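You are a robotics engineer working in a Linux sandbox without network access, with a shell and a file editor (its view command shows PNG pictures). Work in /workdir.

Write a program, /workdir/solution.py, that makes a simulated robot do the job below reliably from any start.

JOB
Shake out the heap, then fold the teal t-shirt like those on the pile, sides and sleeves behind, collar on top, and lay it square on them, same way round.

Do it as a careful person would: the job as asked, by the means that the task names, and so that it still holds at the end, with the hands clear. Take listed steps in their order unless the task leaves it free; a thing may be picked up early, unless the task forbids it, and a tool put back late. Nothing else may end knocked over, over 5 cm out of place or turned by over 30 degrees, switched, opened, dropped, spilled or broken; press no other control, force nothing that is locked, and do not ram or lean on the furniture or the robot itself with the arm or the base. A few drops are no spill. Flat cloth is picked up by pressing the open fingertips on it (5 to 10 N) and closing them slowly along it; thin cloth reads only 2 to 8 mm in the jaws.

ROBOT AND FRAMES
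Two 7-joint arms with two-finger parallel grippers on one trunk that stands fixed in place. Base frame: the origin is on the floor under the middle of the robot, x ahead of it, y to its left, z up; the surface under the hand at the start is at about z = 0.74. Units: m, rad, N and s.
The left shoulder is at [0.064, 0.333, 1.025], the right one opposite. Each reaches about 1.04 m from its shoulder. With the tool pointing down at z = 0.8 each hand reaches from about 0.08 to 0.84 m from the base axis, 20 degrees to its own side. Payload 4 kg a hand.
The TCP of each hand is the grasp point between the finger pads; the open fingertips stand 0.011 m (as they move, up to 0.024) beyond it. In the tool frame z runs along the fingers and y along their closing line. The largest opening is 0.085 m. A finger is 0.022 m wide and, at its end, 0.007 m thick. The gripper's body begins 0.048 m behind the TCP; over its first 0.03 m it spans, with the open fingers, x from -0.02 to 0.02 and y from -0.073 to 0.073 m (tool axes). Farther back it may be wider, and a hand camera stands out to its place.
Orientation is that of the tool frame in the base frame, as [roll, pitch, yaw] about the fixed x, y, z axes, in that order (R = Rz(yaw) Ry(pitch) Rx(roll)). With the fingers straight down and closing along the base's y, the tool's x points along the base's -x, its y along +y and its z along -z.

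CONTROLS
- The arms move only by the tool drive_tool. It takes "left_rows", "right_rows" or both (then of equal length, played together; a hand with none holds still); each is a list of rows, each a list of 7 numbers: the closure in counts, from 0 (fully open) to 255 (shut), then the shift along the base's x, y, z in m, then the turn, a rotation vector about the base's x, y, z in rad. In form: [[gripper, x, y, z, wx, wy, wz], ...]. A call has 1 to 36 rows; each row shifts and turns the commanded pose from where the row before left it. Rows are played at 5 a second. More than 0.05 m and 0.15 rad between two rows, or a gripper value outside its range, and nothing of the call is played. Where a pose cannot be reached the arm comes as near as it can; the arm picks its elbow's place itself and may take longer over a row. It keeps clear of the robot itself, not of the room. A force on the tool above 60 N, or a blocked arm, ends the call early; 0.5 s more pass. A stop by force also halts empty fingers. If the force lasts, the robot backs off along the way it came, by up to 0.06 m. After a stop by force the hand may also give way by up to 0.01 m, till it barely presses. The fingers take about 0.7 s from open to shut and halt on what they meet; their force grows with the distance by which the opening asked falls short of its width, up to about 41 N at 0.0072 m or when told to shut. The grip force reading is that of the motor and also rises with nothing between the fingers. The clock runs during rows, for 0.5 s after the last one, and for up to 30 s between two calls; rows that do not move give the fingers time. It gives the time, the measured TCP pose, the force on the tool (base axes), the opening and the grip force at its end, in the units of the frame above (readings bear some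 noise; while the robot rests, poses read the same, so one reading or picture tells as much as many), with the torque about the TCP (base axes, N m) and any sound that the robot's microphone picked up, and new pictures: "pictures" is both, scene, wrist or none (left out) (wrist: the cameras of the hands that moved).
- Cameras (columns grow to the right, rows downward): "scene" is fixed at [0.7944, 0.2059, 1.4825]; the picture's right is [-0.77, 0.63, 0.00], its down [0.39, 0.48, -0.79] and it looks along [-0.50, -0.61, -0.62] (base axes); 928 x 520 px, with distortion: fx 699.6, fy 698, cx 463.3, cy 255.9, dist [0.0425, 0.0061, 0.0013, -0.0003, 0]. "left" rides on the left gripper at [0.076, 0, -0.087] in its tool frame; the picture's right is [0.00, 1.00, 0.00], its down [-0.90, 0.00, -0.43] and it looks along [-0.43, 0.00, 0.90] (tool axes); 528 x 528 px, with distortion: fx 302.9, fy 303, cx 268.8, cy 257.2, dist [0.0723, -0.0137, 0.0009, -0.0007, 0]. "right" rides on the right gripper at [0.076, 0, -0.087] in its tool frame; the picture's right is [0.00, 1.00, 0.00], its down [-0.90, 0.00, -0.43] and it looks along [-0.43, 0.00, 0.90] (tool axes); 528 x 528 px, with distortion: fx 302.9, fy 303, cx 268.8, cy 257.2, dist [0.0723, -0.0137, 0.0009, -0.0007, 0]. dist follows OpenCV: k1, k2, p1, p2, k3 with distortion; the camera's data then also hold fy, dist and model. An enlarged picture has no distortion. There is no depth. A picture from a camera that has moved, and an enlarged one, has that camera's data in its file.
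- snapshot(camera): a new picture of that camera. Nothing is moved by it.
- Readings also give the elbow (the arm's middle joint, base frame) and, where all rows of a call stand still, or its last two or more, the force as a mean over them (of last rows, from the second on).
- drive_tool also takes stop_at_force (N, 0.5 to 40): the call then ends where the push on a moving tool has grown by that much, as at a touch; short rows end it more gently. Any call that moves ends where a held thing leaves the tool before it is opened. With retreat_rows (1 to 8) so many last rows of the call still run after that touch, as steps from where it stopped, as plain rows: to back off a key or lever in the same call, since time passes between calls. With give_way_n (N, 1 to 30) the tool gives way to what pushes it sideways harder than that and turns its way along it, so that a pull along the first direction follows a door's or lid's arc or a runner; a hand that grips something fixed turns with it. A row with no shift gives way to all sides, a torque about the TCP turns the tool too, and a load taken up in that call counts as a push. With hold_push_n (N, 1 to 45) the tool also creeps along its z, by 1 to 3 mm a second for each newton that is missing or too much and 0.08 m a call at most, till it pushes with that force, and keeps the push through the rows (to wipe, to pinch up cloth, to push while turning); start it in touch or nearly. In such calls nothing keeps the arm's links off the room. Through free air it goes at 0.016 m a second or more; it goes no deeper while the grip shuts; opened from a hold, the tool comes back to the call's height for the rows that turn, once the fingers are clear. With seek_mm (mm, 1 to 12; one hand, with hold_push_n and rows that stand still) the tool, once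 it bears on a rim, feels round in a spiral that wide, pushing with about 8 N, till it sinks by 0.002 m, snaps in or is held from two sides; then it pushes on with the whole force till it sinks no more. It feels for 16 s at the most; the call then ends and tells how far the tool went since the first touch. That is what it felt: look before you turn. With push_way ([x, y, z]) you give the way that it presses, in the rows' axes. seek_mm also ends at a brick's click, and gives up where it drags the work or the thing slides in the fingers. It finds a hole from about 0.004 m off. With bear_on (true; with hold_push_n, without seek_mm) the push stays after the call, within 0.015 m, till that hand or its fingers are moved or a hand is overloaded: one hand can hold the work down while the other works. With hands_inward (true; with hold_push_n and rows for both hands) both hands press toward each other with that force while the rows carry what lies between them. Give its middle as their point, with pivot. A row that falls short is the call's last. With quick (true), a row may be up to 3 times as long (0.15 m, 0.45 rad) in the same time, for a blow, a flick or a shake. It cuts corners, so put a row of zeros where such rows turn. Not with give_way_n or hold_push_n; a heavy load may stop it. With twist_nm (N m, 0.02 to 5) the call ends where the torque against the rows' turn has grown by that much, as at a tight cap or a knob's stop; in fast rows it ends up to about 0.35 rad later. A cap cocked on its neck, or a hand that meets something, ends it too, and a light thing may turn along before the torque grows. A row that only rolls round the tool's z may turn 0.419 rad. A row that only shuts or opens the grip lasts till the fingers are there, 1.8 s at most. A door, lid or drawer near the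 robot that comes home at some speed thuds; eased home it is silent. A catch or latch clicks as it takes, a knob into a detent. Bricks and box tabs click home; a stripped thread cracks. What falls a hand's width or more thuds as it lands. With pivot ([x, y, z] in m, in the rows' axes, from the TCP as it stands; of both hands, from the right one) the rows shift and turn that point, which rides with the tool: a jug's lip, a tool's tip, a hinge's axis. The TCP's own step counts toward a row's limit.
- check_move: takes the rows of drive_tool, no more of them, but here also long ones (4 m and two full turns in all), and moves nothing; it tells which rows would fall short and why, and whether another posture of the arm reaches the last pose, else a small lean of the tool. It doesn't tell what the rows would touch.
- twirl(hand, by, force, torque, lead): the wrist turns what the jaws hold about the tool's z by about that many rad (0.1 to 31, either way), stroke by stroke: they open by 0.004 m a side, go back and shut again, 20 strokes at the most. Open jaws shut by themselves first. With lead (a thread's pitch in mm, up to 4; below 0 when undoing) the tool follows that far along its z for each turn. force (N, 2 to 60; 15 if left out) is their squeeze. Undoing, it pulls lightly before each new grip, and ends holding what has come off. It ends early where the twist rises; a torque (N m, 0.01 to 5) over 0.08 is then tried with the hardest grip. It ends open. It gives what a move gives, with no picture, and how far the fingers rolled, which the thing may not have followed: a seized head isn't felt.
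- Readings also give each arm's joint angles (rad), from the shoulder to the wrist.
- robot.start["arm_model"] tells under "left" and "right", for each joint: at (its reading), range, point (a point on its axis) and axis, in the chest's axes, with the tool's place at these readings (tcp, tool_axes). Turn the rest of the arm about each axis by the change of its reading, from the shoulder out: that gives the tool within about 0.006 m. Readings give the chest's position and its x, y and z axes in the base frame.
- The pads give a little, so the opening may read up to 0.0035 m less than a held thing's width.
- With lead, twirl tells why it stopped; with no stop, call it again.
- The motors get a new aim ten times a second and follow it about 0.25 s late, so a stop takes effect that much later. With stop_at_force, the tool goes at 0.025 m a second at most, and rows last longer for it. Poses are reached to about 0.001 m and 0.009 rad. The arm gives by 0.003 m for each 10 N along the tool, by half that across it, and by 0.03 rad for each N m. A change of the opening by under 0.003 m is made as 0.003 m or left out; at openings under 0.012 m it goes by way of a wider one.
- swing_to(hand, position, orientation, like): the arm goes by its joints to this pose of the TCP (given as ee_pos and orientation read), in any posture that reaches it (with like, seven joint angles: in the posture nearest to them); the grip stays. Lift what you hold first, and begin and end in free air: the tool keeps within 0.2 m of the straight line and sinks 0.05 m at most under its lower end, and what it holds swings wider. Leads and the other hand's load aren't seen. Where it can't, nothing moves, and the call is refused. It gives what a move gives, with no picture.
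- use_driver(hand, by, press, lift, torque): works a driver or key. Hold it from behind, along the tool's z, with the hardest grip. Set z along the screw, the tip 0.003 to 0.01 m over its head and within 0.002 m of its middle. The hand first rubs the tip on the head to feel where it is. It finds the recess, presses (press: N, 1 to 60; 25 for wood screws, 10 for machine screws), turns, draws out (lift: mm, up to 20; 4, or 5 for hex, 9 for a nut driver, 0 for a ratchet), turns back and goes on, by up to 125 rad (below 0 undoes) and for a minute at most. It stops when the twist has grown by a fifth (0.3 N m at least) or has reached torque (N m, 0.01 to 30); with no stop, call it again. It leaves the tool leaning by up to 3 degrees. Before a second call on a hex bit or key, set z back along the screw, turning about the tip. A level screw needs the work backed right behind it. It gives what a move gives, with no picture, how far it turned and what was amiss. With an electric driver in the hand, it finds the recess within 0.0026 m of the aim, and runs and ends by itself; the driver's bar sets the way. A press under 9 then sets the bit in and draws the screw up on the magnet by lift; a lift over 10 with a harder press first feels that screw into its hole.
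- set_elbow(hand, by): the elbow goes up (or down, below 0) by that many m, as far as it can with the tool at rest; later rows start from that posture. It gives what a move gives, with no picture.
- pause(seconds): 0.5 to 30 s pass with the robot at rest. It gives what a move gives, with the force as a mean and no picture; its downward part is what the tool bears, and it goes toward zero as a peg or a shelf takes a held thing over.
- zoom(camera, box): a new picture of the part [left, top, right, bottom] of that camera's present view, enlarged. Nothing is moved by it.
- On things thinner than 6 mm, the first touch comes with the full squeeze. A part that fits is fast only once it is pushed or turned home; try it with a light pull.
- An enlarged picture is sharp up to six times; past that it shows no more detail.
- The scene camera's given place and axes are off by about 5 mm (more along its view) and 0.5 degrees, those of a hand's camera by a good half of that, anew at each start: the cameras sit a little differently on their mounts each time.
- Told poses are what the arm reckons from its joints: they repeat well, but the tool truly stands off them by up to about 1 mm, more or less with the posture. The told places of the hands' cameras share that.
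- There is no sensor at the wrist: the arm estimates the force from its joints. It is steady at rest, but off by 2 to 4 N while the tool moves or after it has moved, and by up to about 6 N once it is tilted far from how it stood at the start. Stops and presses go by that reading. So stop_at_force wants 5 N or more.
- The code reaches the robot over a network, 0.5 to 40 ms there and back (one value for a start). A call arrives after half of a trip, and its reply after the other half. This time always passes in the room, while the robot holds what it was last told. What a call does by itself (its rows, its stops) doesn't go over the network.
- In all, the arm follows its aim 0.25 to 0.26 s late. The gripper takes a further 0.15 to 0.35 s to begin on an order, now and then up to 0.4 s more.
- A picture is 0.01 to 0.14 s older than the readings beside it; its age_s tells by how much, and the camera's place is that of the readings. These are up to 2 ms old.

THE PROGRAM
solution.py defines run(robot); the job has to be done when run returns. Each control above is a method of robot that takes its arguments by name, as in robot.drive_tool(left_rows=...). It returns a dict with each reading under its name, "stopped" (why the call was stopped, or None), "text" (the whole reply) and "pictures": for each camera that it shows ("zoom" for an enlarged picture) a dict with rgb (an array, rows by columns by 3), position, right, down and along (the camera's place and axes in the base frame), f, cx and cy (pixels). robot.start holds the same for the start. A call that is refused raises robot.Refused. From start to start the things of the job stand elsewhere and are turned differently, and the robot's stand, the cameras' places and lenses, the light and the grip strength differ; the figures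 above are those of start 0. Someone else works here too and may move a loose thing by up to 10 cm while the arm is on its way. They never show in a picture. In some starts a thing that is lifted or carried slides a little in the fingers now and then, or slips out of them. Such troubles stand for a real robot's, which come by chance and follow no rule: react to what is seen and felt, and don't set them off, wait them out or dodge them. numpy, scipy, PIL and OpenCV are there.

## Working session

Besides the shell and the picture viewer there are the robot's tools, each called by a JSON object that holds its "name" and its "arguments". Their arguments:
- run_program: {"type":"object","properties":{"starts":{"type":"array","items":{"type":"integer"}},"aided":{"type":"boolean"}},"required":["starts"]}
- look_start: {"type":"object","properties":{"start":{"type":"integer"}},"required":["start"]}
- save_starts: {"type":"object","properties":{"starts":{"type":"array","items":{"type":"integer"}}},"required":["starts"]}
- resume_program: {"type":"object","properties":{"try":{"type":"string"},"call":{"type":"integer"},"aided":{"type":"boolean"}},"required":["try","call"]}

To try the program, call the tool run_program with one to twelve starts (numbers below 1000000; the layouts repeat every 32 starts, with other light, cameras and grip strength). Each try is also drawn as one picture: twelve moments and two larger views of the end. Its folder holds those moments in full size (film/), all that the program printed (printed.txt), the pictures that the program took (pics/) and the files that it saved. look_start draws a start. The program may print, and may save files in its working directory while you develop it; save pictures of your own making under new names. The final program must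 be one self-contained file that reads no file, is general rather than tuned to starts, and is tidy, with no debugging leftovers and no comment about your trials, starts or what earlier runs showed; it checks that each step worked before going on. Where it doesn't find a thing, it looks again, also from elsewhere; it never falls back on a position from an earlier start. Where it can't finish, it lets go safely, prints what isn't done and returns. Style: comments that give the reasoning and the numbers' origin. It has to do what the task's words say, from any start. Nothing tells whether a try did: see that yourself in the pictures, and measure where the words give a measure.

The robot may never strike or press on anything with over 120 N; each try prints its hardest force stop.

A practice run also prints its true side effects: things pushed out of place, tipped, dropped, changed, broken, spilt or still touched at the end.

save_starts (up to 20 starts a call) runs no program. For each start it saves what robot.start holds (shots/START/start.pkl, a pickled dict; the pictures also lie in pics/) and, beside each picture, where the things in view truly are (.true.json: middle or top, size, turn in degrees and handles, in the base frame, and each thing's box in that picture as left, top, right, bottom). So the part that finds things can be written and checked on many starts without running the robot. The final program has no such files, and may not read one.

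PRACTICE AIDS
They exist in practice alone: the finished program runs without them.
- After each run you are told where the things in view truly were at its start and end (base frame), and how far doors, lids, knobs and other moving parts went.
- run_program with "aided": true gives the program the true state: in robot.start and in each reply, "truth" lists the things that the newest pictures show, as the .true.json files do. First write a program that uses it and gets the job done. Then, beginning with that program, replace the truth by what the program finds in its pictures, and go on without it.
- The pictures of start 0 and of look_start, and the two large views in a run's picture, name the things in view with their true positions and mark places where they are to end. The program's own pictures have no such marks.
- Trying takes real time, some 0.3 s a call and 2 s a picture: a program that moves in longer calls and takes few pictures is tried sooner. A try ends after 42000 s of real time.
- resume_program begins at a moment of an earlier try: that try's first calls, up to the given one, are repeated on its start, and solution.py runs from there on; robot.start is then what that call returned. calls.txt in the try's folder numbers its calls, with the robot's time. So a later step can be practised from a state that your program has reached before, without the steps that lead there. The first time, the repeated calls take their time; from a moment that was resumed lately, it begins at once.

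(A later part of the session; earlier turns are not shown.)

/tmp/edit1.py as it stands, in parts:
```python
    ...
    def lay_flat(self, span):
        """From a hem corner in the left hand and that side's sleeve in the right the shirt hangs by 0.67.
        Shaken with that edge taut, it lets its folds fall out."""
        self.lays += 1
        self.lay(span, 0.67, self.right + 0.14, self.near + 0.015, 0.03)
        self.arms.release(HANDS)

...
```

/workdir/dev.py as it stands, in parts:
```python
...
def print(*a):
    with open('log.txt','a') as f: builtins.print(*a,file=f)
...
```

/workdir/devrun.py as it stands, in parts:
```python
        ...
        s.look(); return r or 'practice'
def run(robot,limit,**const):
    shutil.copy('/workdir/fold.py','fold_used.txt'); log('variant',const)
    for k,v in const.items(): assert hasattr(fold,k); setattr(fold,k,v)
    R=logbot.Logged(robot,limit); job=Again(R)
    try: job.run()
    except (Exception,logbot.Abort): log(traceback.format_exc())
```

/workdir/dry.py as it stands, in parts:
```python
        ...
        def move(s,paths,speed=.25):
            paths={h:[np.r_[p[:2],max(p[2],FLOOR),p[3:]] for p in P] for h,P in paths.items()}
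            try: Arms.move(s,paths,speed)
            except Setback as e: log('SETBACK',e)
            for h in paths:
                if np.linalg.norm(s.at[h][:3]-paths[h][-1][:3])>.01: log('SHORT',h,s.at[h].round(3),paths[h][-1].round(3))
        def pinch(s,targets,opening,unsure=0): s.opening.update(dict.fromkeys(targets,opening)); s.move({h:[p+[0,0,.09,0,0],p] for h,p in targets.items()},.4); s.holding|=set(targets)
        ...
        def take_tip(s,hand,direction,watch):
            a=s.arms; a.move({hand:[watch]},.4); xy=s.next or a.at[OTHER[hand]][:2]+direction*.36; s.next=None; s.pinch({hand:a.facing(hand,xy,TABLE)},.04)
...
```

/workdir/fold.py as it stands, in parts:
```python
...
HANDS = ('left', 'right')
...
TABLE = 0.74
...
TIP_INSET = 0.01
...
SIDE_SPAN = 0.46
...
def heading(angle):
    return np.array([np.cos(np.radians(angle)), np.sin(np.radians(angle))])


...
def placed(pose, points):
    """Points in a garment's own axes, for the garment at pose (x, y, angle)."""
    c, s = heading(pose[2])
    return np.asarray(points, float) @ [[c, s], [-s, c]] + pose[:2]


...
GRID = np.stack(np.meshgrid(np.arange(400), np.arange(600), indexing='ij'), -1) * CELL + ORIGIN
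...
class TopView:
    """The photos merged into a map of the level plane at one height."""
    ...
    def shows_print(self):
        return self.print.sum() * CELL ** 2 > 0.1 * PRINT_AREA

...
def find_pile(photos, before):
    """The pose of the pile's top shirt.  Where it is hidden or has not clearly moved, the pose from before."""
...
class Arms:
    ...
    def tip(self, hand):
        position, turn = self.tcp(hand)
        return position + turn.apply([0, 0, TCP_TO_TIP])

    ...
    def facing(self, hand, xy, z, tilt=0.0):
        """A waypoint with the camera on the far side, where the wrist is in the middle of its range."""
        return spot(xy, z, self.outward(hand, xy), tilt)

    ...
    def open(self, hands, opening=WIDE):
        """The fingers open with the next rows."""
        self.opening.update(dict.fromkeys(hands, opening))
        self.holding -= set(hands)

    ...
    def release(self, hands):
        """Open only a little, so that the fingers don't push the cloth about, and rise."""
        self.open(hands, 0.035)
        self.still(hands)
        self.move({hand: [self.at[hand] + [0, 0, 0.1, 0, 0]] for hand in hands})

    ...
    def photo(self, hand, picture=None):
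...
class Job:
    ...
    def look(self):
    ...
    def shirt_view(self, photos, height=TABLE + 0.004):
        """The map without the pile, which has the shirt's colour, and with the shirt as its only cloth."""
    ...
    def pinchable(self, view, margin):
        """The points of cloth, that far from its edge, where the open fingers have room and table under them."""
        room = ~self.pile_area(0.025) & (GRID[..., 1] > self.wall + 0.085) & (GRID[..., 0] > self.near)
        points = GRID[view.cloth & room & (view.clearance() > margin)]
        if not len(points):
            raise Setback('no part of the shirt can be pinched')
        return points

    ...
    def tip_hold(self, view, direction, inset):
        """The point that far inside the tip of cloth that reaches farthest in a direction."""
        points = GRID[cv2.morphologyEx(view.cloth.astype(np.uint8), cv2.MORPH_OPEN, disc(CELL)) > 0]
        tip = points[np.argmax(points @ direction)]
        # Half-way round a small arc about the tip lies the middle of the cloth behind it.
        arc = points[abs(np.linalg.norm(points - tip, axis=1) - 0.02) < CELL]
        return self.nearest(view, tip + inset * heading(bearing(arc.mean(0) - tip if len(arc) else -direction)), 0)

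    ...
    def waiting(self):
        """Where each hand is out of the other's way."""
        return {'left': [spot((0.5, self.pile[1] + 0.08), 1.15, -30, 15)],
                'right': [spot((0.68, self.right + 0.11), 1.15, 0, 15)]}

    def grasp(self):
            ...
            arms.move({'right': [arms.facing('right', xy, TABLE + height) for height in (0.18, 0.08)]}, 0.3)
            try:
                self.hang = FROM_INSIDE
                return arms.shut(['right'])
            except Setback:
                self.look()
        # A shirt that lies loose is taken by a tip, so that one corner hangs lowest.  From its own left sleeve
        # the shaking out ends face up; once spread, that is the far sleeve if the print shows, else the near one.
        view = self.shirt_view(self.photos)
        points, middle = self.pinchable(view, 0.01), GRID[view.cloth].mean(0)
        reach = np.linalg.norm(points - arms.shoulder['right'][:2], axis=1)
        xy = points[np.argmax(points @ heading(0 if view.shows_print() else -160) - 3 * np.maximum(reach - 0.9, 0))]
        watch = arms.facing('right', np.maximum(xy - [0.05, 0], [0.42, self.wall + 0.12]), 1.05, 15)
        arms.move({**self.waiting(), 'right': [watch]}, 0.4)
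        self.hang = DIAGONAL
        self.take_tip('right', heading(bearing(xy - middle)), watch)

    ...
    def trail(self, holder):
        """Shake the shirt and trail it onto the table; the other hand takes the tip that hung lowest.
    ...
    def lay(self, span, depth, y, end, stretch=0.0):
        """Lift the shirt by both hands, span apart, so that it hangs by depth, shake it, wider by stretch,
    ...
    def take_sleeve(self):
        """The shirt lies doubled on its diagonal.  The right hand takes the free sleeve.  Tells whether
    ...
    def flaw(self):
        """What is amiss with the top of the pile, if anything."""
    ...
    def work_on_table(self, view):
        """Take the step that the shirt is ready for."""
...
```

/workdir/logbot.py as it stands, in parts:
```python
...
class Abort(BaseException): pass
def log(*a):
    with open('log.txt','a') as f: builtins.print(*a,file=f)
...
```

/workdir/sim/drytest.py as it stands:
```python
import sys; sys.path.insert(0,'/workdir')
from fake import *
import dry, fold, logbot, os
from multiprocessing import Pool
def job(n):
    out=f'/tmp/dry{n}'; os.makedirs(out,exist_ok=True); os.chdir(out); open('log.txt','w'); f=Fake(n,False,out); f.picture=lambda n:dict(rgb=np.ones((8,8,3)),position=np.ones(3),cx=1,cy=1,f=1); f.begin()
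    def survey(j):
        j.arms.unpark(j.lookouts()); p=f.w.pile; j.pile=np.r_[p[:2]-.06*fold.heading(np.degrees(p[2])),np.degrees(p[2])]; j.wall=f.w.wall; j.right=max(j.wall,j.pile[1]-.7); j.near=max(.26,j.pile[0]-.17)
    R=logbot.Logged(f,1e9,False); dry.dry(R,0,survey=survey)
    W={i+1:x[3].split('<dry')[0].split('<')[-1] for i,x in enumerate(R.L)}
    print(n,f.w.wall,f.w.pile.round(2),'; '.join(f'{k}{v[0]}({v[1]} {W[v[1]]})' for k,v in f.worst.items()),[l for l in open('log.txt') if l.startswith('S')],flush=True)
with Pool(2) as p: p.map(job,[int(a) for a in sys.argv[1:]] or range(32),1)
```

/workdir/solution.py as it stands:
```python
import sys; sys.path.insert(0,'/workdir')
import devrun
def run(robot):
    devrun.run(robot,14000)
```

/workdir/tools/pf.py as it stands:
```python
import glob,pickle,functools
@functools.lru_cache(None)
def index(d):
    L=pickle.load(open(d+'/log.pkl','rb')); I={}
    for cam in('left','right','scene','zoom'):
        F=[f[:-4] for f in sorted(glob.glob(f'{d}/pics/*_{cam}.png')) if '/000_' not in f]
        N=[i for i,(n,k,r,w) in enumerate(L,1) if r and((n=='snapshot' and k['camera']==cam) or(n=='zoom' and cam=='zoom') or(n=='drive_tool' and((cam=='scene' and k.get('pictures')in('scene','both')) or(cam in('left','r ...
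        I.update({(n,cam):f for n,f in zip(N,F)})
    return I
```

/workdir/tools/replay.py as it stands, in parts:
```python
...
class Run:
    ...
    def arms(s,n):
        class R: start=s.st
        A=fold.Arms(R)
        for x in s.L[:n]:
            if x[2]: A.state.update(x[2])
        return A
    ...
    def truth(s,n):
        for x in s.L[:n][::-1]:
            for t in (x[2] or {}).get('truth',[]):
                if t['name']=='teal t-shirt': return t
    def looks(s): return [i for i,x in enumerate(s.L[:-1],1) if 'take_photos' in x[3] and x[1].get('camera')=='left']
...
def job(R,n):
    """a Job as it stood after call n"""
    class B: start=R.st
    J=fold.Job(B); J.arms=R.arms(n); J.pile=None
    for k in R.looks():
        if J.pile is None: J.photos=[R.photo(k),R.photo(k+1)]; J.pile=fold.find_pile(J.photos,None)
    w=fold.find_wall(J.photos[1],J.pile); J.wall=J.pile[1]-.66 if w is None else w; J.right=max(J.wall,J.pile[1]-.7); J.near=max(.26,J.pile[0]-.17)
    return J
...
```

```bash
cd /workdir/tools; cat > t/l.py <<'E'
import sys,time; sys.path.insert(0,'/workdir/tools')
from replay import *
from fold import *
import fold
np.set_printoptions(suppress=True)
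out=[]; fold.print=lambda *a:out.append(' '.join(map(str,a)))
for name in sys.argv[1:]:
    R=Run(name); J=None; onp=False
    for n in R.looks()[2:]:
        if n+1>len(R.L) or not R.L[n][2]: continue
        J=J or job(R,n); J.photos=[R.photo(n),R.photo(n+1)]; out.clear()
        prev=[x[3] for x in R.L[:n] if 'release' in x[3] or 'take_photos' in x[3]]
        prev=[p for p in prev if 'take_photos' not in p][-1:] 
        if prev and 'fold_onto_pile' in prev[0]: r=J.flaw()
        else:
            for f in('fold_onto_pile','take_collar','fold_across','grasp'): setattr(J,f,lambda *a,f=f:out.append('-> '+f))
            J.pile=find_pile(J.photos,J.pile)
            try: J.work_on_table(J.shirt_view(J.photos)); r=''
            except Setback as e: r=e
        print(name[:3],R.n,n,' | '.join(o.split(': ')[-1] for o in out if not o.startswith('collar')),r)
E
timeout 570 python t/l.py $(cd ../runs; ls -d 016_*) 014_start64 014_start74 014_start75 014_start82 014_start91 014_start94 2>&1 | cut -c1-190
```

```text
016 103 61 seams [0.22  0.224] body 1.00 creased 0.020 sleeve 0.81 | -> fold_across 
016 103 79 -> grasp 
016 103 122 -> grasp 
016 105 10 -> grasp 
016 105 15 -> grasp 
016 105 66 seams [0.228 0.241] body 1.00 creased 0.000 sleeve 0.98 | -> fold_across 
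016 105 83 fold -0.101 seam 0.247 creased 0.015 | -> fold_onto_pile 
016 105 99 askew 0.018 creased 0.000 0.002 past [(5, 8), (-6, 5), (-5, 12), (-23, -7)] None
016 106 124 -> grasp 
016 107 60 seams [0.224 0.245] body 1.00 creased 0.002 sleeve 0.56 | -> fold_across 
016 107 78 -> grasp 
016 107 121 -> grasp 
016 116 119 seams [0.222 0.238] body 1.00 creased 0.002 sleeve 0.78 | -> fold_across 
016 120 12 -> grasp 
016 120 65 -> grasp 
016 123 81 seams [0.204 0.154] body 0.93 creased 0.065 sleeve 0.76 | -> grasp 
016 123 125 -> grasp 
016 127 10 -> grasp 
016 127 15 -> grasp 
016 127 124 -> grasp 
016 127 141 seams [0.209 0.262] body 1.00 creased 0.033 sleeve 0.68 | -> grasp 
016 96 61 seams [0.225 0.239] body 1.00 creased 0.035 sleeve 0.91 | -> fold_across 
016 96 79 seams [0.229 0.241] body 1.00 creased 0.015 sleeve 0.93 | -> fold_across 
016 96 96 fold -0.122 seam 0.250 creased 0.000 | -> fold_onto_pile 
016 96 113 askew 0.010 creased 0.000 0.010 past [(-6, -2), (-3, 2), (13, 29), (-7, 6)] None
016 97 60 seams [0.228 0.246] body 1.00 creased 0.000 sleeve 0.86 | -> fold_across 
016 97 78 seams [0.231 0.246] body 1.00 creased 0.000 sleeve 0.95 | -> fold_across 
016 97 95 fold -0.110 seam 0.250 creased 0.000 | -> fold_onto_pile 
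016 97 111 askew 0.022 creased 0.000 0.009 past [(3, 6), (-8, 3), (7, 25), (-21, -3)] None
016 98 71 -> grasp 
016 98 89 seams [0.228 0.275] body 0.98 creased 0.062 sleeve 0.92 | -> grasp 
016 98 132 seams [0.231 0.242] body 1.00 creased 0.004 sleeve 0.85 | -> fold_across 
016 99 61 seams [0.236 0.241] body 1.00 creased 0.007 sleeve 0.94 | -> fold_across 
016 99 78 fold -0.116 seam 0.245 creased 0.000 | -> fold_onto_pile 
016 99 94 askew 0.012 creased 0.001 0.021 past [(2, 8), (-8, 2), (11, 19), (-21, -7)] None
014 64 88 -> grasp 
014 74 70 seams [0.219 0.246] body 1.00 creased 0.021 sleeve 0.86 | -> fold_across 
014 74 88 seams [0.221 0.245] body 1.00 creased 0.020 sleeve 0.98 | -> fold_across 
014 74 106 seams [0.236 0.245] body 1.00 creased 0.000 sleeve 0.96 | -> fold_across 
014 74 123 fold -0.118 seam 0.253 creased 0.013 | -> fold_onto_pile 
014 74 139 askew 0.016 creased 0.008 0.012 past [(2, 8), (-3, 3), (5, 11), (-17, 4)] None
014 75 60 seams [0.206 0.249] body 1.00 creased 0.023 sleeve 0.86 | -> fold_across 
014 75 79 seams [0.224 0.242] body 1.00 creased 0.001 sleeve 0.90 | -> fold_across 
014 75 96 fold -0.131 seam 0.253 creased 0.000 | -> fold_onto_pile 
014 75 112 askew 0.025 creased 0.012 0.053 past [(-6, 3), (-7, 2), (10, 45), (-22, -6)] a part of it sticks out
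014 82 60 seams [0.222 0.225] body 1.00 creased 0.016 sleeve 0.87 | -> fold_across 
014 82 104 seams [0.232 0.236] body 0.99 creased 0.023 sleeve 0.81 | -> fold_across 
014 82 148 seams [0.225 0.242] body 1.00 creased 0.033 sleeve 0.68 | -> fold_across 
014 91 30 -> grasp 
014 91 91 -> grasp 
014 91 108 seams [0.215 0.242] body 1.00 creased 0.006 sleeve 0.91 | -> fold_across 
014 91 125 fold -0.090 seam 0.241 creased 0.034 | -> fold_onto_pile 
014 94 70 -> grasp 
014 94 142 seams [0.225 0.248] body 1.00 creased 0.005 sleeve 0.80 | -> fold_across 
014 94 157 seams [0.228 0.248] body 1.00 creased 0.001 sleeve 0.79 | -> fold_across 
014 94 172 seams [0.226 0.248] body 1.00 creased 0.000 sleeve 0.79 | -> fold_across 
014 94 187 seams [0.226 0.248] body 1.00 creased 0.000 sleeve 0.79 | -> fold_across 
014 94 205 fold -0.104 seam 0.229 creased 0.000 | -> take_collar 
```

```bash
cd /workdir/tools; cat > t/ts.py <<'E'
import sys,time; sys.path.insert(0,'/workdir/tools')
from replay import *
from fold import *
import fold
np.set_printoptions(suppress=True)
out=[]; fold.print=lambda *a:out.append(' '.join(map(str,a))); N=('H0','H1','S0','S1','N')
for name in sys.argv[1:]:
    R=Run(name); J=None
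    for n,x in enumerate(R.L,1):
        if x[0]=='snapshot' and x[2] and 'photo<take_sleeve' in x[3]:
            J=J or job(R,n); A=J.arms=R.arms(n-4); out.clear(); ph=R.photo(n)
            A.at={h:np.r_[A.tip(h),0,0] for h in HANDS}; A.holding=set(HANDS); A.photo=lambda h:ph
            A.move=lambda *a:None; A.still=lambda *a:None
            T=R.truth(n); P=np.array(T['own_corners']+[T['neck']])
            def near(xy): D=np.linalg.norm(P[:,:2]-xy[:2],axis=1); return f'{N[D.argmin()]}~{D.min():.3f}'
            held=' '.join(near(A.at[h]) for h in HANDS)
            J.take_tip=lambda h,d,w:out.append('takes '+near(J.tip_hold(J.shirt_view([ph],TABLE+.006),d,TIP_INSET)))
            r=J.take_sleeve(); print(name[:3],R.n,n,held,'|',' | '.join(o for o in out if not o.startswith('sleeve')),r)
E
timeout 570 python t/ts.py $(cd ../runs; ls -d 016_*) 014_start64 014_start74 014_start75 014_start82 014_start91 014_start94 2>&1 | cut -c1-150
```

```text
016 103 44 H1~0.036 S1~0.030 | side 1, print 0.00 | takes S0~0.019 True
016 103 105 H0~0.013 S0~0.031 | side 1, print 0.46 | takes S1~0.018 False
016 105 49 H1~0.002 S1~0.013 | side 1, print 0.00 | takes S0~0.019 True
016 106 55 H1~0.010 N~0.051 | side 0, print 0.00 | takes S1~0.029 False
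016 106 83 S0~0.009 H0~0.028 | side -1, print 0.00 | takes S1~0.034 False
016 106 111 H1~0.227 S1~0.022 | side 0, print 0.00 | takes H0~0.006 False
016 107 43 H1~0.002 S1~0.017 | side 1, print 0.00 | takes S0~0.025 True
016 107 104 H0~0.013 S0~0.012 | side 1, print 0.29 | takes S1~0.025 False
016 116 44 H1~0.028 N~0.007 | side 0, print 0.00 | takes S1~0.030 False
016 116 74 H1~0.186 H1~0.697 | side 0, print 0.00 | takes S1~0.024 False
016 116 102 H1~0.006 S1~0.015 | side 1, print 0.00 | takes S0~0.026 True
016 120 47 H1~0.152 S1~0.024 | side 1, print 0.00 | takes S0~0.028 True
016 120 91 H0~0.076 S0~0.015 | side 0, print 0.58 | takes N~0.071 False
016 120 119 H1~0.012 S1~0.094 | side 1, print 0.00 | takes S0~0.025 True
016 123 64 H1~0.155 S1~0.016 | side 1, print 0.00 | takes S0~0.024 True
016 123 108 H0~0.009 S0~0.024 | side 1, print 0.44 | takes S1~0.018 False
016 127 50 H0~0.177 N~0.011 | side 0, print 0.00 | takes S0~0.021 False
016 127 78 S1~0.128 H1~0.147 | side 0, print 0.00 | takes H0~0.197 False
016 127 106 H0~0.002 S0~0.015 | side 1, print 0.73 | takes S1~0.026 False
016 96 44 H1~0.066 S1~0.023 | side 1, print 0.00 | takes S0~0.027 True
016 97 43 H1~0.006 S1~0.028 | side 1, print 0.00 | takes S0~0.026 True
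016 98 54 H1~0.054 S1~0.028 | side 1, print 0.00 | takes S0~0.040 True
016 98 115 H1~0.006 S1~0.010 | side 1, print 0.00 | takes S0~0.028 True
016 99 44 H1~0.006 S1~0.003 | side 1, print 0.00 | takes S0~0.028 True
014 64 43 H0~0.212 N~0.088 | side 0, print 0.00 | takes S0~0.025 False
014 64 70 N~0.103 H1~0.204 | side 0, print 0.00 | takes H0~0.045 False
014 64 125 H0~0.078 N~0.007 | side 0, print 0.00 | takes S0~0.022 False
014 64 153 S1~0.104 H1~0.140 | side 0, print 0.00 | takes S0~0.120 False
014 64 180 H0~0.017 S0~0.029 | side 1, print 0.75 | takes S1~0.027 False
014 74 53 H1~0.012 S1~0.030 | side 1, print 0.00 | takes S0~0.026 True
014 75 43 H1~0.016 S1~0.012 | side 1, print 0.00 | takes S0~0.031 True
014 82 43 H1~0.018 S1~0.021 | side 1, print 0.00 | takes S0~0.019 True
014 82 86 H1~0.031 S1~0.024 | side 1, print 0.00 | takes S0~0.021 True
014 82 130 H1~0.018 S1~0.023 | side 1, print 0.00 | takes S0~0.026 True
014 82 174 H1~0.023 S1~0.017 | side 1, print 0.00 | takes S0~0.020 True
014 91 74 H0~0.002 S0~0.014 | side 1, print 0.42 | takes S1~0.017 False
014 91 151 H1~0.134 S1~0.021 | side 0, print 0.00 | takes H0~0.016 False
014 91 179 S0~0.016 H0~0.037 | side -1, print 0.00 | takes S1~0.027 False
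014 94 53 H1~0.019 S1~0.012 | side 0, print 0.14 | takes N~0.069 False
014 94 96 S0~0.004 H0~0.018 | side -1, print 0.00 | takes S1~0.026 False
014 94 124 H1~0.011 S1~0.022 | side 1, print 0.00 | takes S0~0.045 True
```

```bash
cd /workdir; cat dry.py; sed -n 1,60p sim/tryit.py
```

```text
"""development only: the whole motion sequence with no cloth, never lower than FLOOR"""
import sys; sys.path.insert(0,'/workdir')
import numpy as np, traceback, fold, logbot
from fold import *
from logbot import log
def dry(robot,FLOOR=.91,whole=True,survey=None):
    fold.print=log
    class A(Arms):
        def check_hold(s): pass
        def move(s,paths,speed=.25):
            paths={h:[np.r_[p[:2],max(p[2],FLOOR),p[3:]] for p in P] for h,P in paths.items()}
            try: Arms.move(s,paths,speed)
            except Setback as e: log('SETBACK',e)
            for h in paths:
                if np.linalg.norm(s.at[h][:3]-paths[h][-1][:3])>.01: log('SHORT',h,s.at[h].round(3),paths[h][-1].round(3))
        def pinch(s,targets,opening,unsure=0): s.opening.update(dict.fromkeys(targets,opening)); s.move({h:[p+[0,0,.09,0,0],p] for h,p in targets.items()},.4); s.holding|=set(targets)
    class J(Job):
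        def take_tip(s,hand,direction,watch):
            a=s.arms; a.move({hand:[watch]},.4); xy=s.next or a.at[OTHER[hand]][:2]+direction*.36; s.next=None; s.pinch({hand:a.facing(hand,xy,TABLE)},.04)
        def take_photos(s):
            if s.pile is None: Job.take_photos(s)
    j=J(robot); j.arms=a=A(robot); j.next=None
    if survey: survey(j)
    else: j.survey()
    log('pile',j.pile.round(3),'wall',j.wall,'near',j.near)
    if not whole: return
    j.look()
    y=j.right; a.move({**j.waiting(),'right':[a.facing('right',(.55,y+.16),z,t) for z,t in((1.02,20),(.82,0))]},.4)
    j.hang=.56; j.trail('right'); a.open(['right']); j.trail('left'); a.open(['left']); j.trail('right')
    j.lay(.65,.47,y+.105,max(j.near+.02,j.pile[0]-.11)); e=a.at['right'][0]; a.release(['right']); w=spot((e+.24,y+.36),1.15,0,20)
    a.move({'right':[spot((.5,y+.2),1.,0),w]},.4); j.next=(e+.45,y+.52); j.take_tip('right',None,w); j.lay_flat(.45); j.look()
    pose=np.array([j.near+.25,y+.31,-75.])
    j.pinch({h:a.facing(h,xy,TABLE) for h,xy in zip(HANDS,placed(pose,[(-.29,.22),(.07,.35)]))},.04); j.lay_flat(.4); j.look()
    V=TopView([],TABLE); V.cloth=area_of(placed(pose,SHIRT))
    j.fold_across(V,pose); j.look()
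    pose=np.r_[np.array([max(j.near+.03,.31),y+.265])+.205*heading(70)+.113*heading(-20),-20.]
    V.cloth=area_of(placed(pose,mirrored([(FOLD_EDGE,SEAM),*SLEEVE,SHOULDER,*NECK])))
    j.take_collar(pose); j.trail('right'); j.look(); j.fold_onto_pile(V,pose); j.look(); j.take_collar(j.pile); j.trail('right')
# usage: tryit.py [key=value ...] starts...
import sys; sys.path.insert(0,'/workdir')
from fake import *
import fold, traceback, io, contextlib, time
from multiprocessing import Pool
O=dict(mu=.6,mus=.45,c=.024,layers=1,slip=0,seed=0,init='loose',steps=5,size=200,per=7); O.update({k:(v if k=='init' else eval(v)) for k,v in(a.split('=') for a in sys.argv[1:] if '=' in a)})
for k in O:
    if k.isupper(): setattr(fold,k,O[k])
def held(w): return ' '.join(f"{n[0]}{w.c.U[H.held].mean(0).round(2)}±{w.c.U[H.held].std(0).max():.2f}" for n,H in w.H.items() if len(H.held))
def job(n):
    out=f'/tmp/fake{n}'; os.makedirs(out,exist_ok=True); open(out+'/warn.txt','w'); L=O['layers']
    f=Fake(n,True,out,O['seed'],O['slip'],c=O['c'],mu=O['mu'],mus=O['mus'],layers=L,h=.0115 if L==1 else .013); w=f.w; rng=np.random.default_rng(n+O['seed'])
    if O['init']=='heap': f.begin(np.load(f'/workdir/sim/heap{L}_{(n+O["seed"])%(6 if L==1 else 2)}.npy')@rz(rng.uniform(0,6)).T+[f.heap[0],max(f.heap[1],w.wall+.2),0])
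    elif O['init']=='loose': w.place(.6,w.wall+.36,rng.uniform(-.2,.2),rng.choice([-1,1])); w.c.X[:,1]=np.maximum(w.c.X[:,1],w.wall+.003); w.go(1.); f.begin()
    else: w.place(max(.26,w.pile[0]-.17)+.27,max(w.wall,w.pile[1]-.7)+.345,-np.radians(77),1 if O['init']=='up' else -1); w.go(1.); f.begin()
    buf=open(out+'/log.txt','w+',1)
    class J(fold.Job):
        n=0
        def step(self):
            self.n+=1
            return True if self.n>O['steps'] else fold.Job.step(self)
    def survey(j):
        j.arms.unpark(j.lookouts()); p=f.w.pile; j.pile=np.r_[p[:2]-.068*fold.heading(np.degrees(p[2])),np.degrees(p[2])]; j.wall=f.w.wall; j.right=max(j.wall,j.pile[1]-.7); j.near=max(.26,j.pile[0]-.17)
    if O['init'] in('up','down'): J.survey=survey
    def wrap(name,kind):
        def g(self,*a,**k):
            n0=f.n
            try: return getattr(fold.Job,name)(self,*a,**k)
            finally: print(f'  {name} calls {n0+1}-{f.n} t={w.t:.0f} cpu={time.process_time():.0f} {held(w)}'); w.shot(kind,f'{n} {name}')
        setattr(J,name,g)
    for name,kind in dict(grasp='side',trail='top',lay='top',take_sleeve='top',fold_across='top',fold_onto_pile='top').items(): wrap(name,kind)
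    if O['init']=='loose':
        def grasp(self):
            J.grasp=fold.Job.grasp; self.hang=.56; self.arms.pinch({'right':self.arms.facing('right',w.at(rng.uniform(-.08,.08),.54)[:2],.74)},.06)
        J.grasp=grasp
    f.filming=len(sys.argv)>1 and O.get('film',0)
    with contextlib.redirect_stdout(buf):
        os.chdir(out); open('log.txt','a'); import logbot; logbot.log=lambda *a:print(*a,file=open(out+'/calls.txt','a')); open(out+'/calls.txt','w')
        try: J(logbot.Logged(f,1e9,False)).run()
        except Exception: traceback.print_exc(file=buf)
    X=(w.c.X[:,:3]-[*w.pile[:2],.783])@rz(w.pile[2]); w.shot('top',str(n))
    print(f'== {n} W{w.wall:.2f} pile {w.pile.round(2)} t={w.t:.0f} box',X.min(0).round(3),X.max(0).round(3)); buf.seek(0); print(buf.read()+'; '.join(x[5:] for x in f.warn if 'left q2' not in x),flush=True)
    pickle.dump(w.film,open(out+'/film.pkl','wb')); return w.film
if __name__=='__main__':
    with Pool(2) as p: R=p.map(job,[int(a) for a in sys.argv[1:] if '=' not in a],1)
    z=O['size']; sheet([cv2.resize(i,(z,z),interpolation=cv2.INTER_AREA) for r in R for i in r+[0*r[0]]*(-len(r)%O['per'])],per=O['per'])
```

```bash
cd /workdir; python - <<'E'
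s=open('dry.py').read()
s=s.replace("j.lay_flat(.45); j.look()","j.lay(SIDE_SPAN,.67,y+.14,j.near+.015,.03); a.release(HANDS); j.look()")
a=s.index("    j.pinch({h:a.facing(h,xy,TABLE) for h,xy in zip"); b=s.index("    V=TopView([],TABLE)")
s=s[:a]+"""    for xy in placed(pose,[(.085,.36),(.085,-.35)]):
        w=a.facing('right',np.maximum(xy-[.05,0],[.42,j.wall+.12]),1.05,15); a.move({**j.waiting(),'right':[w]},.4); j.next=tuple(np.maximum(xy,[j.near,j.wall+.085])); j.take_tip('right',None,w); j.trail('right'); j.look()
"""+s[b:]
open('dry.py','w').write(s)
E
cd sim; timeout 570 python drytest.py 0 1 2 3 4 5 6 7 9 10 11 20 24 27 31 2>&1 | cut -c1-260
```

```text
1 -0.703 [0.44 0.06 0.02]  []
0 -0.6 [ 0.44  0.11 -0.19]  []
2 -0.54 [0.49 0.16 0.19] left q2 -0.36(130 fold_onto_pile) []
3 -0.537 [ 0.42  0.21 -0.02] left joint step 0.47(25 trail); right joint step 0.45(26 trail); left q2 -0.46(129 fold_onto_pile) []
4 -0.585 [ 0.41  0.21 -0.12] left joint step 0.46(25 trail); left q2 -0.46(126 fold_onto_pile) []
5 -0.6 [0.47 0.2  0.02] left joint step 0.46(25 trail) []
7 -0.535 [ 0.48  0.23 -0.02] left joint step 0.45(25 trail) []
6 -0.545 [ 0.46  0.18 -0.14]  []
9 -0.5 [0.43 0.26 0.05] right joint step 0.46(79 trail); left q2 -0.47(126 fold_onto_pile) []
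10 -0.497 [0.52 0.26 0.05] right joint step 0.47(79 trail) []
11 -0.49 [0.42 0.2  0.1 ] left joint step 0.45(25 trail); right joint step 0.45(26 trail); right elbow wall 0.11(56 release); left q2 -0.52(126 fold_onto_pile) []
20 -0.495 [ 0.52  0.2  -0.14] left joint step 0.46(25 trail); right joint step 0.45(26 trail) []
24 -0.5 [ 0.49  0.28 -0.31] right joint step 0.5(79 trail) []
27 -0.5 [0.41 0.28 0.02] right joint step 0.47(79 trail); left q2 -0.5(126 fold_onto_pile) []
31 -0.482 [ 0.44  0.3  -0.1 ] right joint step 0.51(79 trail); left q2 -0.39(126 fold_onto_pile) []
```

```bash
cd /workdir/sim; timeout 570 python tryit.py steps=6 c=.024 mu=.9 mus=.7 init=down 10 3 2>&1 | cut -c1-170 | grep -v '^collar'
```

```text
== 3 W-0.54 pile [ 0.42  0.21 -0.02] t=190 box [-0.196 -0.684 -0.041] [0.499 0.018 0.004]
  grasp calls 9-29 t=39 cpu=10 
setback: no cloth in the right hand
  grasp calls 35-55 t=69 cpu=18 
setback: no cloth in the right hand
  grasp calls 61-81 t=99 cpu=27 
setback: no cloth in the right hand
  grasp calls 87-107 t=130 cpu=36 
setback: no cloth in the right hand
  grasp calls 113-133 t=160 cpu=44 
setback: no cloth in the right hand
  grasp calls 139-159 t=190 cpu=53 
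setback: no cloth in the right hand
```

```bash
cd /workdir/sim; cat /tmp/fake10/log.txt | grep -v '^collar' | cut -c1-170; sed -n 9,30p /tmp/fake3/calls.txt | cut -c1-200; grep -n "def grab" -A22 *.py | head -60
```

```text
  grasp calls 9-15 t=23 cpu=5 r[-0.35  0.49]±0.01
tip 0.349 behind
  trail calls 16-27 t=39 cpu=16 l[0.23 0.02]±0.00 r[-0.35  0.49]±0.01
  lay calls 28-34 t=49 cpu=25 l[0.23 0.02]±0.00 r[-0.35  0.49]±0.01
sleeve fit 1 [  0.53  -0.06 -43.82] agreement 0.74 off 0.018 overlap 0.97 ahead 0.134
sleeve fit -1 [5.300e-01 1.000e-02 5.236e+01] agreement 0.18 off 0.104 overlap 0.82 ahead 0.135
side 1, print 0.00
  take_sleeve calls 35-60 t=78 cpu=39 l[0.23 0.02]±0.00
setback: no cloth in the right hand
tip 0.460 behind
  trail calls 61-73 t=95 cpu=52 l[0.23 0.02]±0.00 r[-0.25  0.57]±0.02
  lay calls 74-80 t=105 cpu=60 l[0.23 0.02]±0.00 r[-0.25  0.57]±0.02
sleeve fit 1 [  0.44  -0.09 -52.51] agreement 0.78 off 0.005 overlap 0.98 ahead 0.042
sleeve fit -1 [ 4.400e-01 -7.000e-02  8.943e+01] agreement 0.17 off 0.047 overlap 0.74 ahead 0.039
side 1, print 0.00
  take_sleeve calls 81-104 t=131 cpu=77 l[0.23 0.02]±0.00
setback: no cloth in the right hand
tip 0.441 behind
  trail calls 105-117 t=148 cpu=91 l[0.23 0.02]±0.00 r[-0.29  0.54]±0.03
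  lay calls 118-124 t=158 cpu=100 l[0.23 0.02]±0.00 r[-0.29  0.54]±0.03
sleeve fit 1 [  0.45  -0.09 -54.32] agreement 0.78 off 0.004 overlap 0.99 ahead 0.049
sleeve fit -1 [ 4.50e-01 -1.00e-02  6.29e+01] agreement 0.23 off 0.063 overlap 0.85 ahead 0.051
side 1, print 0.00
  take_sleeve calls 125-148 t=185 cpu=114 l[0.23 0.02]±0.00
setback: no cloth in the right hand
  grasp calls 163-168 t=212 cpu=130 r[-0.27  0.55]±0.02
  trail calls 169-195 t=244 cpu=156 r[-0.27  0.55]±0.02
setback: no cloth in the left hand
tip 0.447 behind
  trail calls 196-207 t=260 cpu=171 l[0.22 0.01]±0.01 r[-0.27  0.55]±0.02
tip 0.334 behind
  trail calls 208-219 t=276 cpu=186 l[0.22 0.01]±0.01 r[-0.29  0.51]±0.02
tip 0.321 behind
  trail calls 220-230 t=291 cpu=209 l[0.22 0.02]±0.01 r[-0.29  0.51]±0.02
  lay calls 231-237 t=301 cpu=261 l[0.22 0.02]±0.01 r[-0.29  0.51]±0.02
sleeve fit 1 [  0.36  -0.11 -63.91] agreement 0.70 off 0.003 overlap 0.93 ahead -0.032
sleeve fit -1 [ 0.36 -0.06 57.63] agreement 0.30 off 0.059 overlap 0.80 ahead -0.035
side 0, print 0.00
    r [0.5235, -0.2512, 1.301] w 0.085 F [0, 0, 0] q [0.14, 0.27, -0.04, 0.74, 0.02, 1.83, -0.17] e [0.17, -0.32, 1.43]
#4 drive_tool[1] move<look<step t=9.6 wall=0(+0) stop=None
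    l [0.4181, 0.2089, 1.2719] w 0.085 F [0, 0, 0] q [0.26, 0.15, -0.09, 0.96, 0.01, 1.92, -0.34] e [0.12, 0.32, 1.44]
    r [0.5244, -0.2329, 1.3012] w 0.085 F [0, 0, 0] q [0.18, 0.32, -0.04, 0.66, 0.02, 1.9, -0.21] e [0.19, -0.31, 1.42]
#5 swing_to[0] swing<look<step t=12.5 wall=0(+0) stop=None
    l [0.4146, 0.2101, 1.2711] w 0.085 F [0, 0, 0] q [0.21, 0.02, -0.11, 1.15, -0.0, 1.72, -0.32] e [0.07, 0.33, 1.45]
    r [0.5244, -0.2328, 1.3012] w 0.085 F [0, 0, 0] q [0.18, 0.32, -0.04, 0.66, 0.02, 1.9, -0.21] e [0.19, -0.31, 1.42]
#6 swing_to[0] swing<look<step t=15.4 wall=0(+0) stop=None
    l [0.4146, 0.2101, 1.2711] w 0.085 F [0, 0, 0] q [0.21, 0.02, -0.11, 1.15, -0.0, 1.72, -0.32] e [0.07, 0.33, 1.45]
    r [0.5236, -0.2331, 1.3009] w 0.085 F [0, 0, 0] q [0.18, 0.28, -0.05, 0.72, 0.02, 1.84, -0.21] e [0.18, -0.31, 1.43]
#7 snapshot[0] photo<take_photos<look<step t=15.4 wall=0(+0) stop=None
#8 snapshot[0] photo<take_photos<look<step t=15.4 wall=1(+0) stop=None
#9 drive_tool[4] move<grasp<work_on_table<step t=16.7 wall=1(+0) stop=None
    l [0.4942, 0.2887, 1.1714] w 0.085 F [0, 0, 0] q [0.07, 0.1, -0.02, 1.38, -0.0, 1.4, 0.43] e [0.1, 0.33, 1.44]
    r [0.4146, -0.3938, 1.0716] w 0.085 F [0, 0, 0] q [-0.08, -0.06, 0.1, 1.87, 0.01, 1.07, -0.0] e [0.03, -0.33, 1.44]
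#10 snapshot[0] photo<take_tip<grasp<work_on_table<step t=16.7 wall=1(+0) stop=None
#11 drive_tool[4] move<pinch<pinch<take_tip<grasp<work_on_table<step t=18.0 wall=1(+0) stop=None
    r [0.2631, -0.3804, 0.8517] w 0.035 F [0, 0, 0] q [-0.13, 0.17, 0.13, 2.49, -0.04, 0.51, 0.06] e [0.13, -0.34, 1.44]
#12 drive_tool[3] move<pinch<pinch<take_tip<grasp<work_on_table<step t=19.1 wall=2(+0) stop=None
    r [0.265, -0.3806, 0.7713] w 0.035 F [0, 0, 0] q [-0.19, 0.52, 0.07, 2.49, -0.13, 0.26, 0.14] e [0.26, -0.38, 1.39]
#13 drive_tool[4] still<pinch<pinch<take_tip<grasp<work_on_table<step t=20.4 wall=2(+0) stop=None
    r [0.265, -0.3806, 0.765] w 0.035 F [0, 0, np.float64(9.0)] q [-0.2, 0.55, 0.06, 2.5, -0.14, 0.22, 0.15] e [0.28, -0.38, 1.38]
```

```bash
cd /workdir; python - <<'E'
s=open('fold.py').read()
def rep(a,b):
    global s
    assert s.count(a)==1,(s.count(a),a); s=s.replace(a,b)
rep('''        view = self.shirt_view(self.photos)
        points, middle = self.pinchable(view, 0.01), GRID[view.cloth].mean(0)
''','''        # After a miss another tip is tried.
        view = self.shirt_view(self.photos)
        turn = 50 * (self.setbacks % 4)
        way = heading(-turn if view.shows_print() else turn - 160)
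        points, middle = self.pinchable(view, 0.01), GRID[view.cloth].mean(0)
''')
rep("points @ heading(0 if view.shows_print() else -160) - 3","points @ way - 3")
open('fold.py','w').write(s)
s=open('devrun.py').read()
s=s.replace('''def run(robot,limit''','''    forced=False
    def squared_up(s,view,pose):
        r=fold.Job.squared_up(s,view,pose)
        if not s.forced and int(s.pile[0]*1e4)%6==0: s.forced=True; log('FORCED take_collar; gate said',r); return None
        return r
    total=0
    def time_used(s):
        s.total+=s.setbacks>0
        if s.total>5 and time.time()-s.arms.robot.t0<7000: raise logbot.Abort('too many setbacks')
        return fold.Job.time_used(s)
def run(robot,limit''')
open('devrun.py','w').write(s)
E
sed -i 's/14000/19000/' solution.py; cp fold.py v/fold_017.py; python -m pyflakes fold.py devrun.py 2>&1 | head; cd sim; timeout 500 python tryit.py steps=4 c=.024 mu=.9 mus=.7 init=up 10 2>&1 | cut -c1-170 | grep -v '^collar'
```

```text
python3.13: No module named pyflakes
```

```bash
cat /tmp/fake10/log.txt | grep -v '^collar' | cut -c1-170 | head -30; tail -3 /tmp/fake10/calls.txt | cut -c1-150; ps aux | grep tryit | head -5
```

```text
spread at [  0.64   -0.157 -77.568]: seams [0.225 0.226] body 1.00 creased 0.000 sleeve 1.00
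  fold_across calls 9-14 t=25 cpu=4 r[0.2 0.3]±0.01
setback: no cloth in the left hand
tip 0.225 behind
  trail calls 15-27 t=42 cpu=16 l[-0.33  0.46]±0.01 r[0.2 0.3]±0.01
tip 0.320 behind
  trail calls 28-38 t=57 cpu=29 l[-0.33  0.46]±0.01 r[0.23 0.03]±0.02
tip 0.378 behind
  trail calls 39-49 t=73 cpu=43 l[-0.34  0.5 ]±0.01 r[0.23 0.03]±0.02
  lay calls 50-56 t=83 cpu=52 l[-0.34  0.5 ]±0.01 r[0.23 0.03]±0.02
sleeve fit 1 [ 5.3000e-01  7.0000e-02 -1.2129e+02] agreement 0.28 off 0.002 overlap 0.61 ahead 0.131
sleeve fit -1 [4.900e-01 3.000e-02 4.106e+01] agreement 0.84 off 0.005 overlap 0.99 ahead 0.094
side -1, print 0.48
  take_sleeve calls 57-83 t=113 cpu=67 
setback: no cloth in the right hand
spread at [ 5.0400e-01  1.6000e-02 -5.3164e+01]: seams [0.    0.046] body 0.68 creased 0.010 sleeve 0.16
  grasp calls 89-106 t=141 cpu=81 
setback: no cloth in the right hand
spread at [ 5.090e-01  1.200e-02 -5.499e+01]: seams [0.    0.051] body 0.69 creased 0.013 sleeve 0.14
  grasp calls 112-117 t=155 cpu=86 r[0.2  0.02]±0.02
tip 0.319 behind
  trail calls 118-129 t=170 cpu=99 l[0.01 0.63]±0.01 r[0.2  0.02]±0.02
  lay calls 130-136 t=181 cpu=107 l[0.01 0.63]±0.01 r[0.2  0.02]±0.02
sleeve fit 1 [ 4.2000e-01 -4.0000e-02 -1.0918e+02] agreement 0.47 off 0.010 overlap 0.90 ahead 0.025
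sleeve fit -1 [ 0.41 -0.06 45.04] agreement 0.43 off 0.008 overlap 0.91 ahead 0.017
side 0, print 0.00
  take_sleeve calls 137-149 t=194 cpu=113 r[-0.22  0.01]±0.01
tip 0.426 behind
  trail calls 150-161 t=210 cpu=126 l[0.22 0.59]±0.01 r[-0.22  0.01]±0.01
  lay calls 162-168 t=220 cpu=134 l[0.22 0.59]±0.01 r[-0.22  0.01]±0.01
#624 drive_tool[4] close<shut<pinch<pinch<take_tip<trail<shake_out t=788.2 wall=498(+1) stop=None
    l [0.8808, 0.122, 1.2031] w 0.0072 F [0, 0, 0] q [0.02, 0.88, -0.93, 0.59, 0.93, 0.96, -0.29] e [0.38, 0.33, 1.3]
    r [0.5525, 0.0076, 0.7658] w 0.0048 F [0, 0, np.float64(9.4)] q [0.24, 1.13, -0.81, 1.23, 0.82, 1.11, -0.5] e [0.43, -0.25, 1.21]
agent    12289  0.0  0.0   4320  2676 ?        S    21:20   0:00 grep tryit
```

```bash
cd /workdir/sim; grep -n "held\|press\|push\|width" fake.py world.py 2>/dev/null | cut -c1-230 | head -40; grep -A2 -P '^#(9|1[0-5]) ' /tmp/fake10/calls.txt | cut -c1-110
```

```text
fake.py:47:                      h+'_width':(H.read if H.shut else round(H.w,4)),h+'_contact_force':[0,0,round(s.F[h],1)],h+'_elbow':s.A[h].fk(s.q[h],True)[2][3].tolist()})
fake.py:75:    def run(s,T,to,limit=60,push=None):
fake.py:85:                if push and h in push[0] and (H.aim>=H.w or s.F[h]>push[1]):
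fake.py:86:                    d=np.array([0,0,np.clip((s.F[h]-push[1])*.002,-.016,.03)*.01]); A[h]=(A[h][0]+d,A[h][1]); s.cmd[h]=(s.cmd[h][0]+d,s.cmd[h][1]); s.lag[h]=[(a+d,b) for a,b in s.lag[h]]; s.crept[h]=s.crept[h]+d
fake.py:93:            if limit<20 and len(to)==2 and all(len(H.held) for H in w.H.values()):
fake.py:94:                a,b=(H.held for H in w.H.values()); X=w.c.X[:,:3]; U=w.c.U
fake.py:100:        if s.cloth and getattr(s,'filming',0): s.w.shot('side' if max(H.p[2]*(len(H.held)>0) for H in s.w.H.values())>1.0 else 'top',f'#{s.n}')
fake.py:102:    def drive_tool(s,left_rows=None,right_rows=None,pictures='none',quick=False,stop_at_force=None,hold_push_n=None,push_way=None):
fake.py:106:        push=hold_push_n and(list(rows),hold_push_n); aim={h:s.cmd[h] for h in rows}; s.crept={h:np.zeros(3) for h in rows}; t0=w.t; had={h:len(H.held) for h,H in w.H.items()}
fake.py:117:            if s.run(T,to,stop_at_force or 60,push):
fake.py:122:                if len(H.held) and H.p[2]>.85 and s.rng.random()<s.slip: H.held=H.held[:0]; H.read=0.; stop=f'stopped in row {i} ({h} hand): the held thing left the tool'; s.note('slip')
fake.py:124:        s.run(.5,{},push=push)
world.py:9:        s.p=np.array(p,float); s.R=np.diag([1.,-1,-1]); s.w=0.085; s.aim=0.085; s.held=np.zeros(0,int); s.loc=None; s.drag=None; s.read=0.; s.shut=False
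world.py:39:        h=s.H[n]; h.held=np.array(idx,int); h.loc=(s.c.X[h.held,:3]-h.p)@h.R; h.shut=True; h.w=h.aim=0.008
world.py:43:            h.w=min(h.aim,h.w+0.12*dt); h.held=np.zeros(0,int); h.shut=False; h.drag=None
world.py:55:                if m.sum()>=2: h.held=np.where(m)[0]; h.loc=L[m]; h.read=float(np.clip(np.ceil(m.sum()/c.layers/5)*0.0024,0.0024,0.02))
world.py:63:            if (mv or (abs(h.aim-h.w)>1e-4 and not(h.shut and h.aim<.012))) and (len(h.held) or (abs(c.X[:,:3]-(h.p-.03*h.R[:,2]))<.075).all(1).any()): awake=True; s.calm=min(s.calm,0.3 if not len(h.held) else 0)
world.py:70:            if len(h.held): c.W[h.held]=0; c.Ve[h.held,:3]=(h.p+h.loc@h.R.T-c.X[h.held,:3])/dt
world.py:92:        for n,(p,a) in to.items(): h=s.H[n]; h.w=h.aim=w; h.shut=False; h.held=np.zeros(0,int); h.R=down(a); h.p=np.r_[p[:2],max(.8,s.c.X[np.linalg.norm(s.c.X[:,:2]-p[:2],axis=1)<.05,2].max(initial=0)+.03)]
#9 swing_to[0] swing<fold_across<work_on_table<step t=18.3 wall=1(+0) stop=None
    l [0.5014, 0.2606, 1.2711] w 0.085 F [0, 0, 0] q [0.12, 0.2, -0.04, 0.94, 0.01, 1.74, -0.16] e [0.14, 0.33
    r [0.4707, -0.1479, 1.022] w 0.085 F [0, 0, 0] q [0.92, 0.41, 0.75, 1.52, -0.28, 1.33, 0.07] e [0.17, -0.2
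#10 drive_tool[6] move<pinch<pinch<fold_across<work_on_table<step t=20.0 wall=1(+0) stop=None
    l [0.7318, 0.0582, 0.9568] w 0.05 F [0, 0, 0] q [0.36, 0.97, -0.1, 0.62, 0.09, 1.35, -0.09] e [0.39, 0.21,
    r [0.4333, -0.1104, 0.8916] w 0.05 F [0, 0, 0] q [0.99, 0.53, 0.67, 1.81, -0.4, 0.95, 0.07] e [0.18, -0.15
#11 drive_tool[5] move<pinch<pinch<fold_across<work_on_table<step t=21.5 wall=1(+0) stop=None
    l [0.8053, -0.0082, 0.7704] w 0.05 F [0, 0, 0] q [0.4, 1.27, -0.1, 0.61, 0.11, 0.88, -0.03] e [0.43, 0.18,
    r [0.4208, -0.0978, 0.7679] w 0.05 F [0, 0, 0] q [0.92, 0.74, 0.51, 1.93, -0.59, 0.63, 0.2] e [0.24, -0.11
#12 drive_tool[4] still<pinch<pinch<fold_across<work_on_table<step t=22.8 wall=2(+0) stop=None
    l [0.8053, -0.0082, 0.7642] w 0.05 F [0, 0, np.float64(9.0)] q [0.4, 1.28, -0.1, 0.61, 0.11, 0.86, -0.03] 
    r [0.4208, -0.0978, 0.7615] w 0.05 F [0, 0, np.float64(9.0)] q [0.9, 0.76, 0.5, 1.93, -0.61, 0.61, 0.21] e
#13 drive_tool[4] close<pinch<pinch<fold_across<work_on_table<step t=24.1 wall=2(+1) stop=None
    l [0.8053, -0.0082, 0.7681] w 0.013 F [0, 0, np.float64(9.0)] q [0.4, 1.28, -0.1, 0.61, 0.11, 0.87, -0.03]
    r [0.4208, -0.0978, 0.7657] w 0.013 F [0, 0, np.float64(9.0)] q [0.91, 0.75, 0.5, 1.93, -0.6, 0.62, 0.2] e
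#14 drive_tool[4] close<shut<pinch<pinch<fold_across<work_on_table<step t=25.4 wall=3(+1) stop=None
    l [0.8053, -0.0082, 0.7683] w 0.0 F [0, 0, np.float64(9.6)] q [0.4, 1.28, -0.1, 0.61, 0.11, 0.87, -0.03] e
    r [0.4208, -0.0978, 0.7659] w 0.0024 F [0, 0, np.float64(9.7)] q [0.91, 0.75, 0.5, 1.93, -0.6, 0.62, 0.2] 
#15 drive_tool[4] move<trail<shake_out t=26.7 wall=4(+1) stop=None
    l [0.6538, 0.1646, 0.9675] w 0.085 F [0, 0, 0] q [0.2, 0.7, -0.15, 1.1, 0.11, 1.21, 0.14] e [0.33, 0.28, 1
    r [0.4449, -0.0682, 0.9653] w 0.0024 F [0, 0, 0] q [1.09, 0.37, 0.68, 1.76, -0.32, 0.93, 0.13] e [0.14, -0
```

```bash
cd /workdir/sim; sed -n 40,60p world.py | cut -c1-260
```

```text
    def fingers(s,h,dt):
        c=s.c; L=(c.X[:,:3]-h.p)@h.R; tz=tipz(h.w)
        if h.aim>h.w+1e-4 and (not h.shut or h.aim>0.012):
            h.w=min(h.aim,h.w+0.12*dt); h.held=np.zeros(0,int); h.shut=False; h.drag=None
        elif h.aim<h.w-1e-4 and not h.shut:
            if h.drag is None:
                h.drag=[]
                for g in(-1,1):
                    tip=h.p+h.R@[0,g*(h.w/2+.003),tz]; d=c.X[:,:3]-tip; a=h.R[:,1]*[1,1,0]; a/=np.linalg.norm(a)+1e-9
                    m=(abs(d@a)<.003+c.h*.45)&(abs(d@[-a[1],a[0],0])<.009+c.h*.4)&(abs(d[:,2])<.03)&(tip[2]-s.support(tip)<.009)
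                    h.drag.append((np.where(m)[0],-g*a))
            mid=(abs(L[:,0])<.011+c.h*.3)&(abs(L[:,1])<h.w/2+.001)&(L[:,2]<tz+.004)&(L[:,2]>-.05); c.Ve[mid&(c.W>0),2]+=np.where(c.X[mid&(c.W>0),2]-s.support(h.p)<.012,0.15,0)*any(len(i) for i,_ in h.drag)
            h.w=max(h.aim,h.w-0.1*dt); m=(abs(L[:,0])<.011+c.h*.3)&(abs(L[:,1])<max(h.w/2,.004)+.002)&(L[:,2]<tz+.001)&(L[:,2]>-.04)
            if h.aim<.006 and h.w<=min(0.008+0.0004*m.sum()/c.layers,0.03):
                h.shut=True; h.drag=None
                if m.sum()>=2: h.held=np.where(m)[0]; h.loc=L[m]; h.read=float(np.clip(np.ceil(m.sum()/c.layers/5)*0.0024,0.0024,0.02))
                else: h.read=0.
        else: h.drag=None
    def tick(s,poses,dt=0.01):
        c=s.c; vel={n:(poses[n][0]-h.p)/dt if n in poses else np.zeros(3) for n,h in s.H.items()}; s.t+=dt
        awake=s.calm<0.6
```

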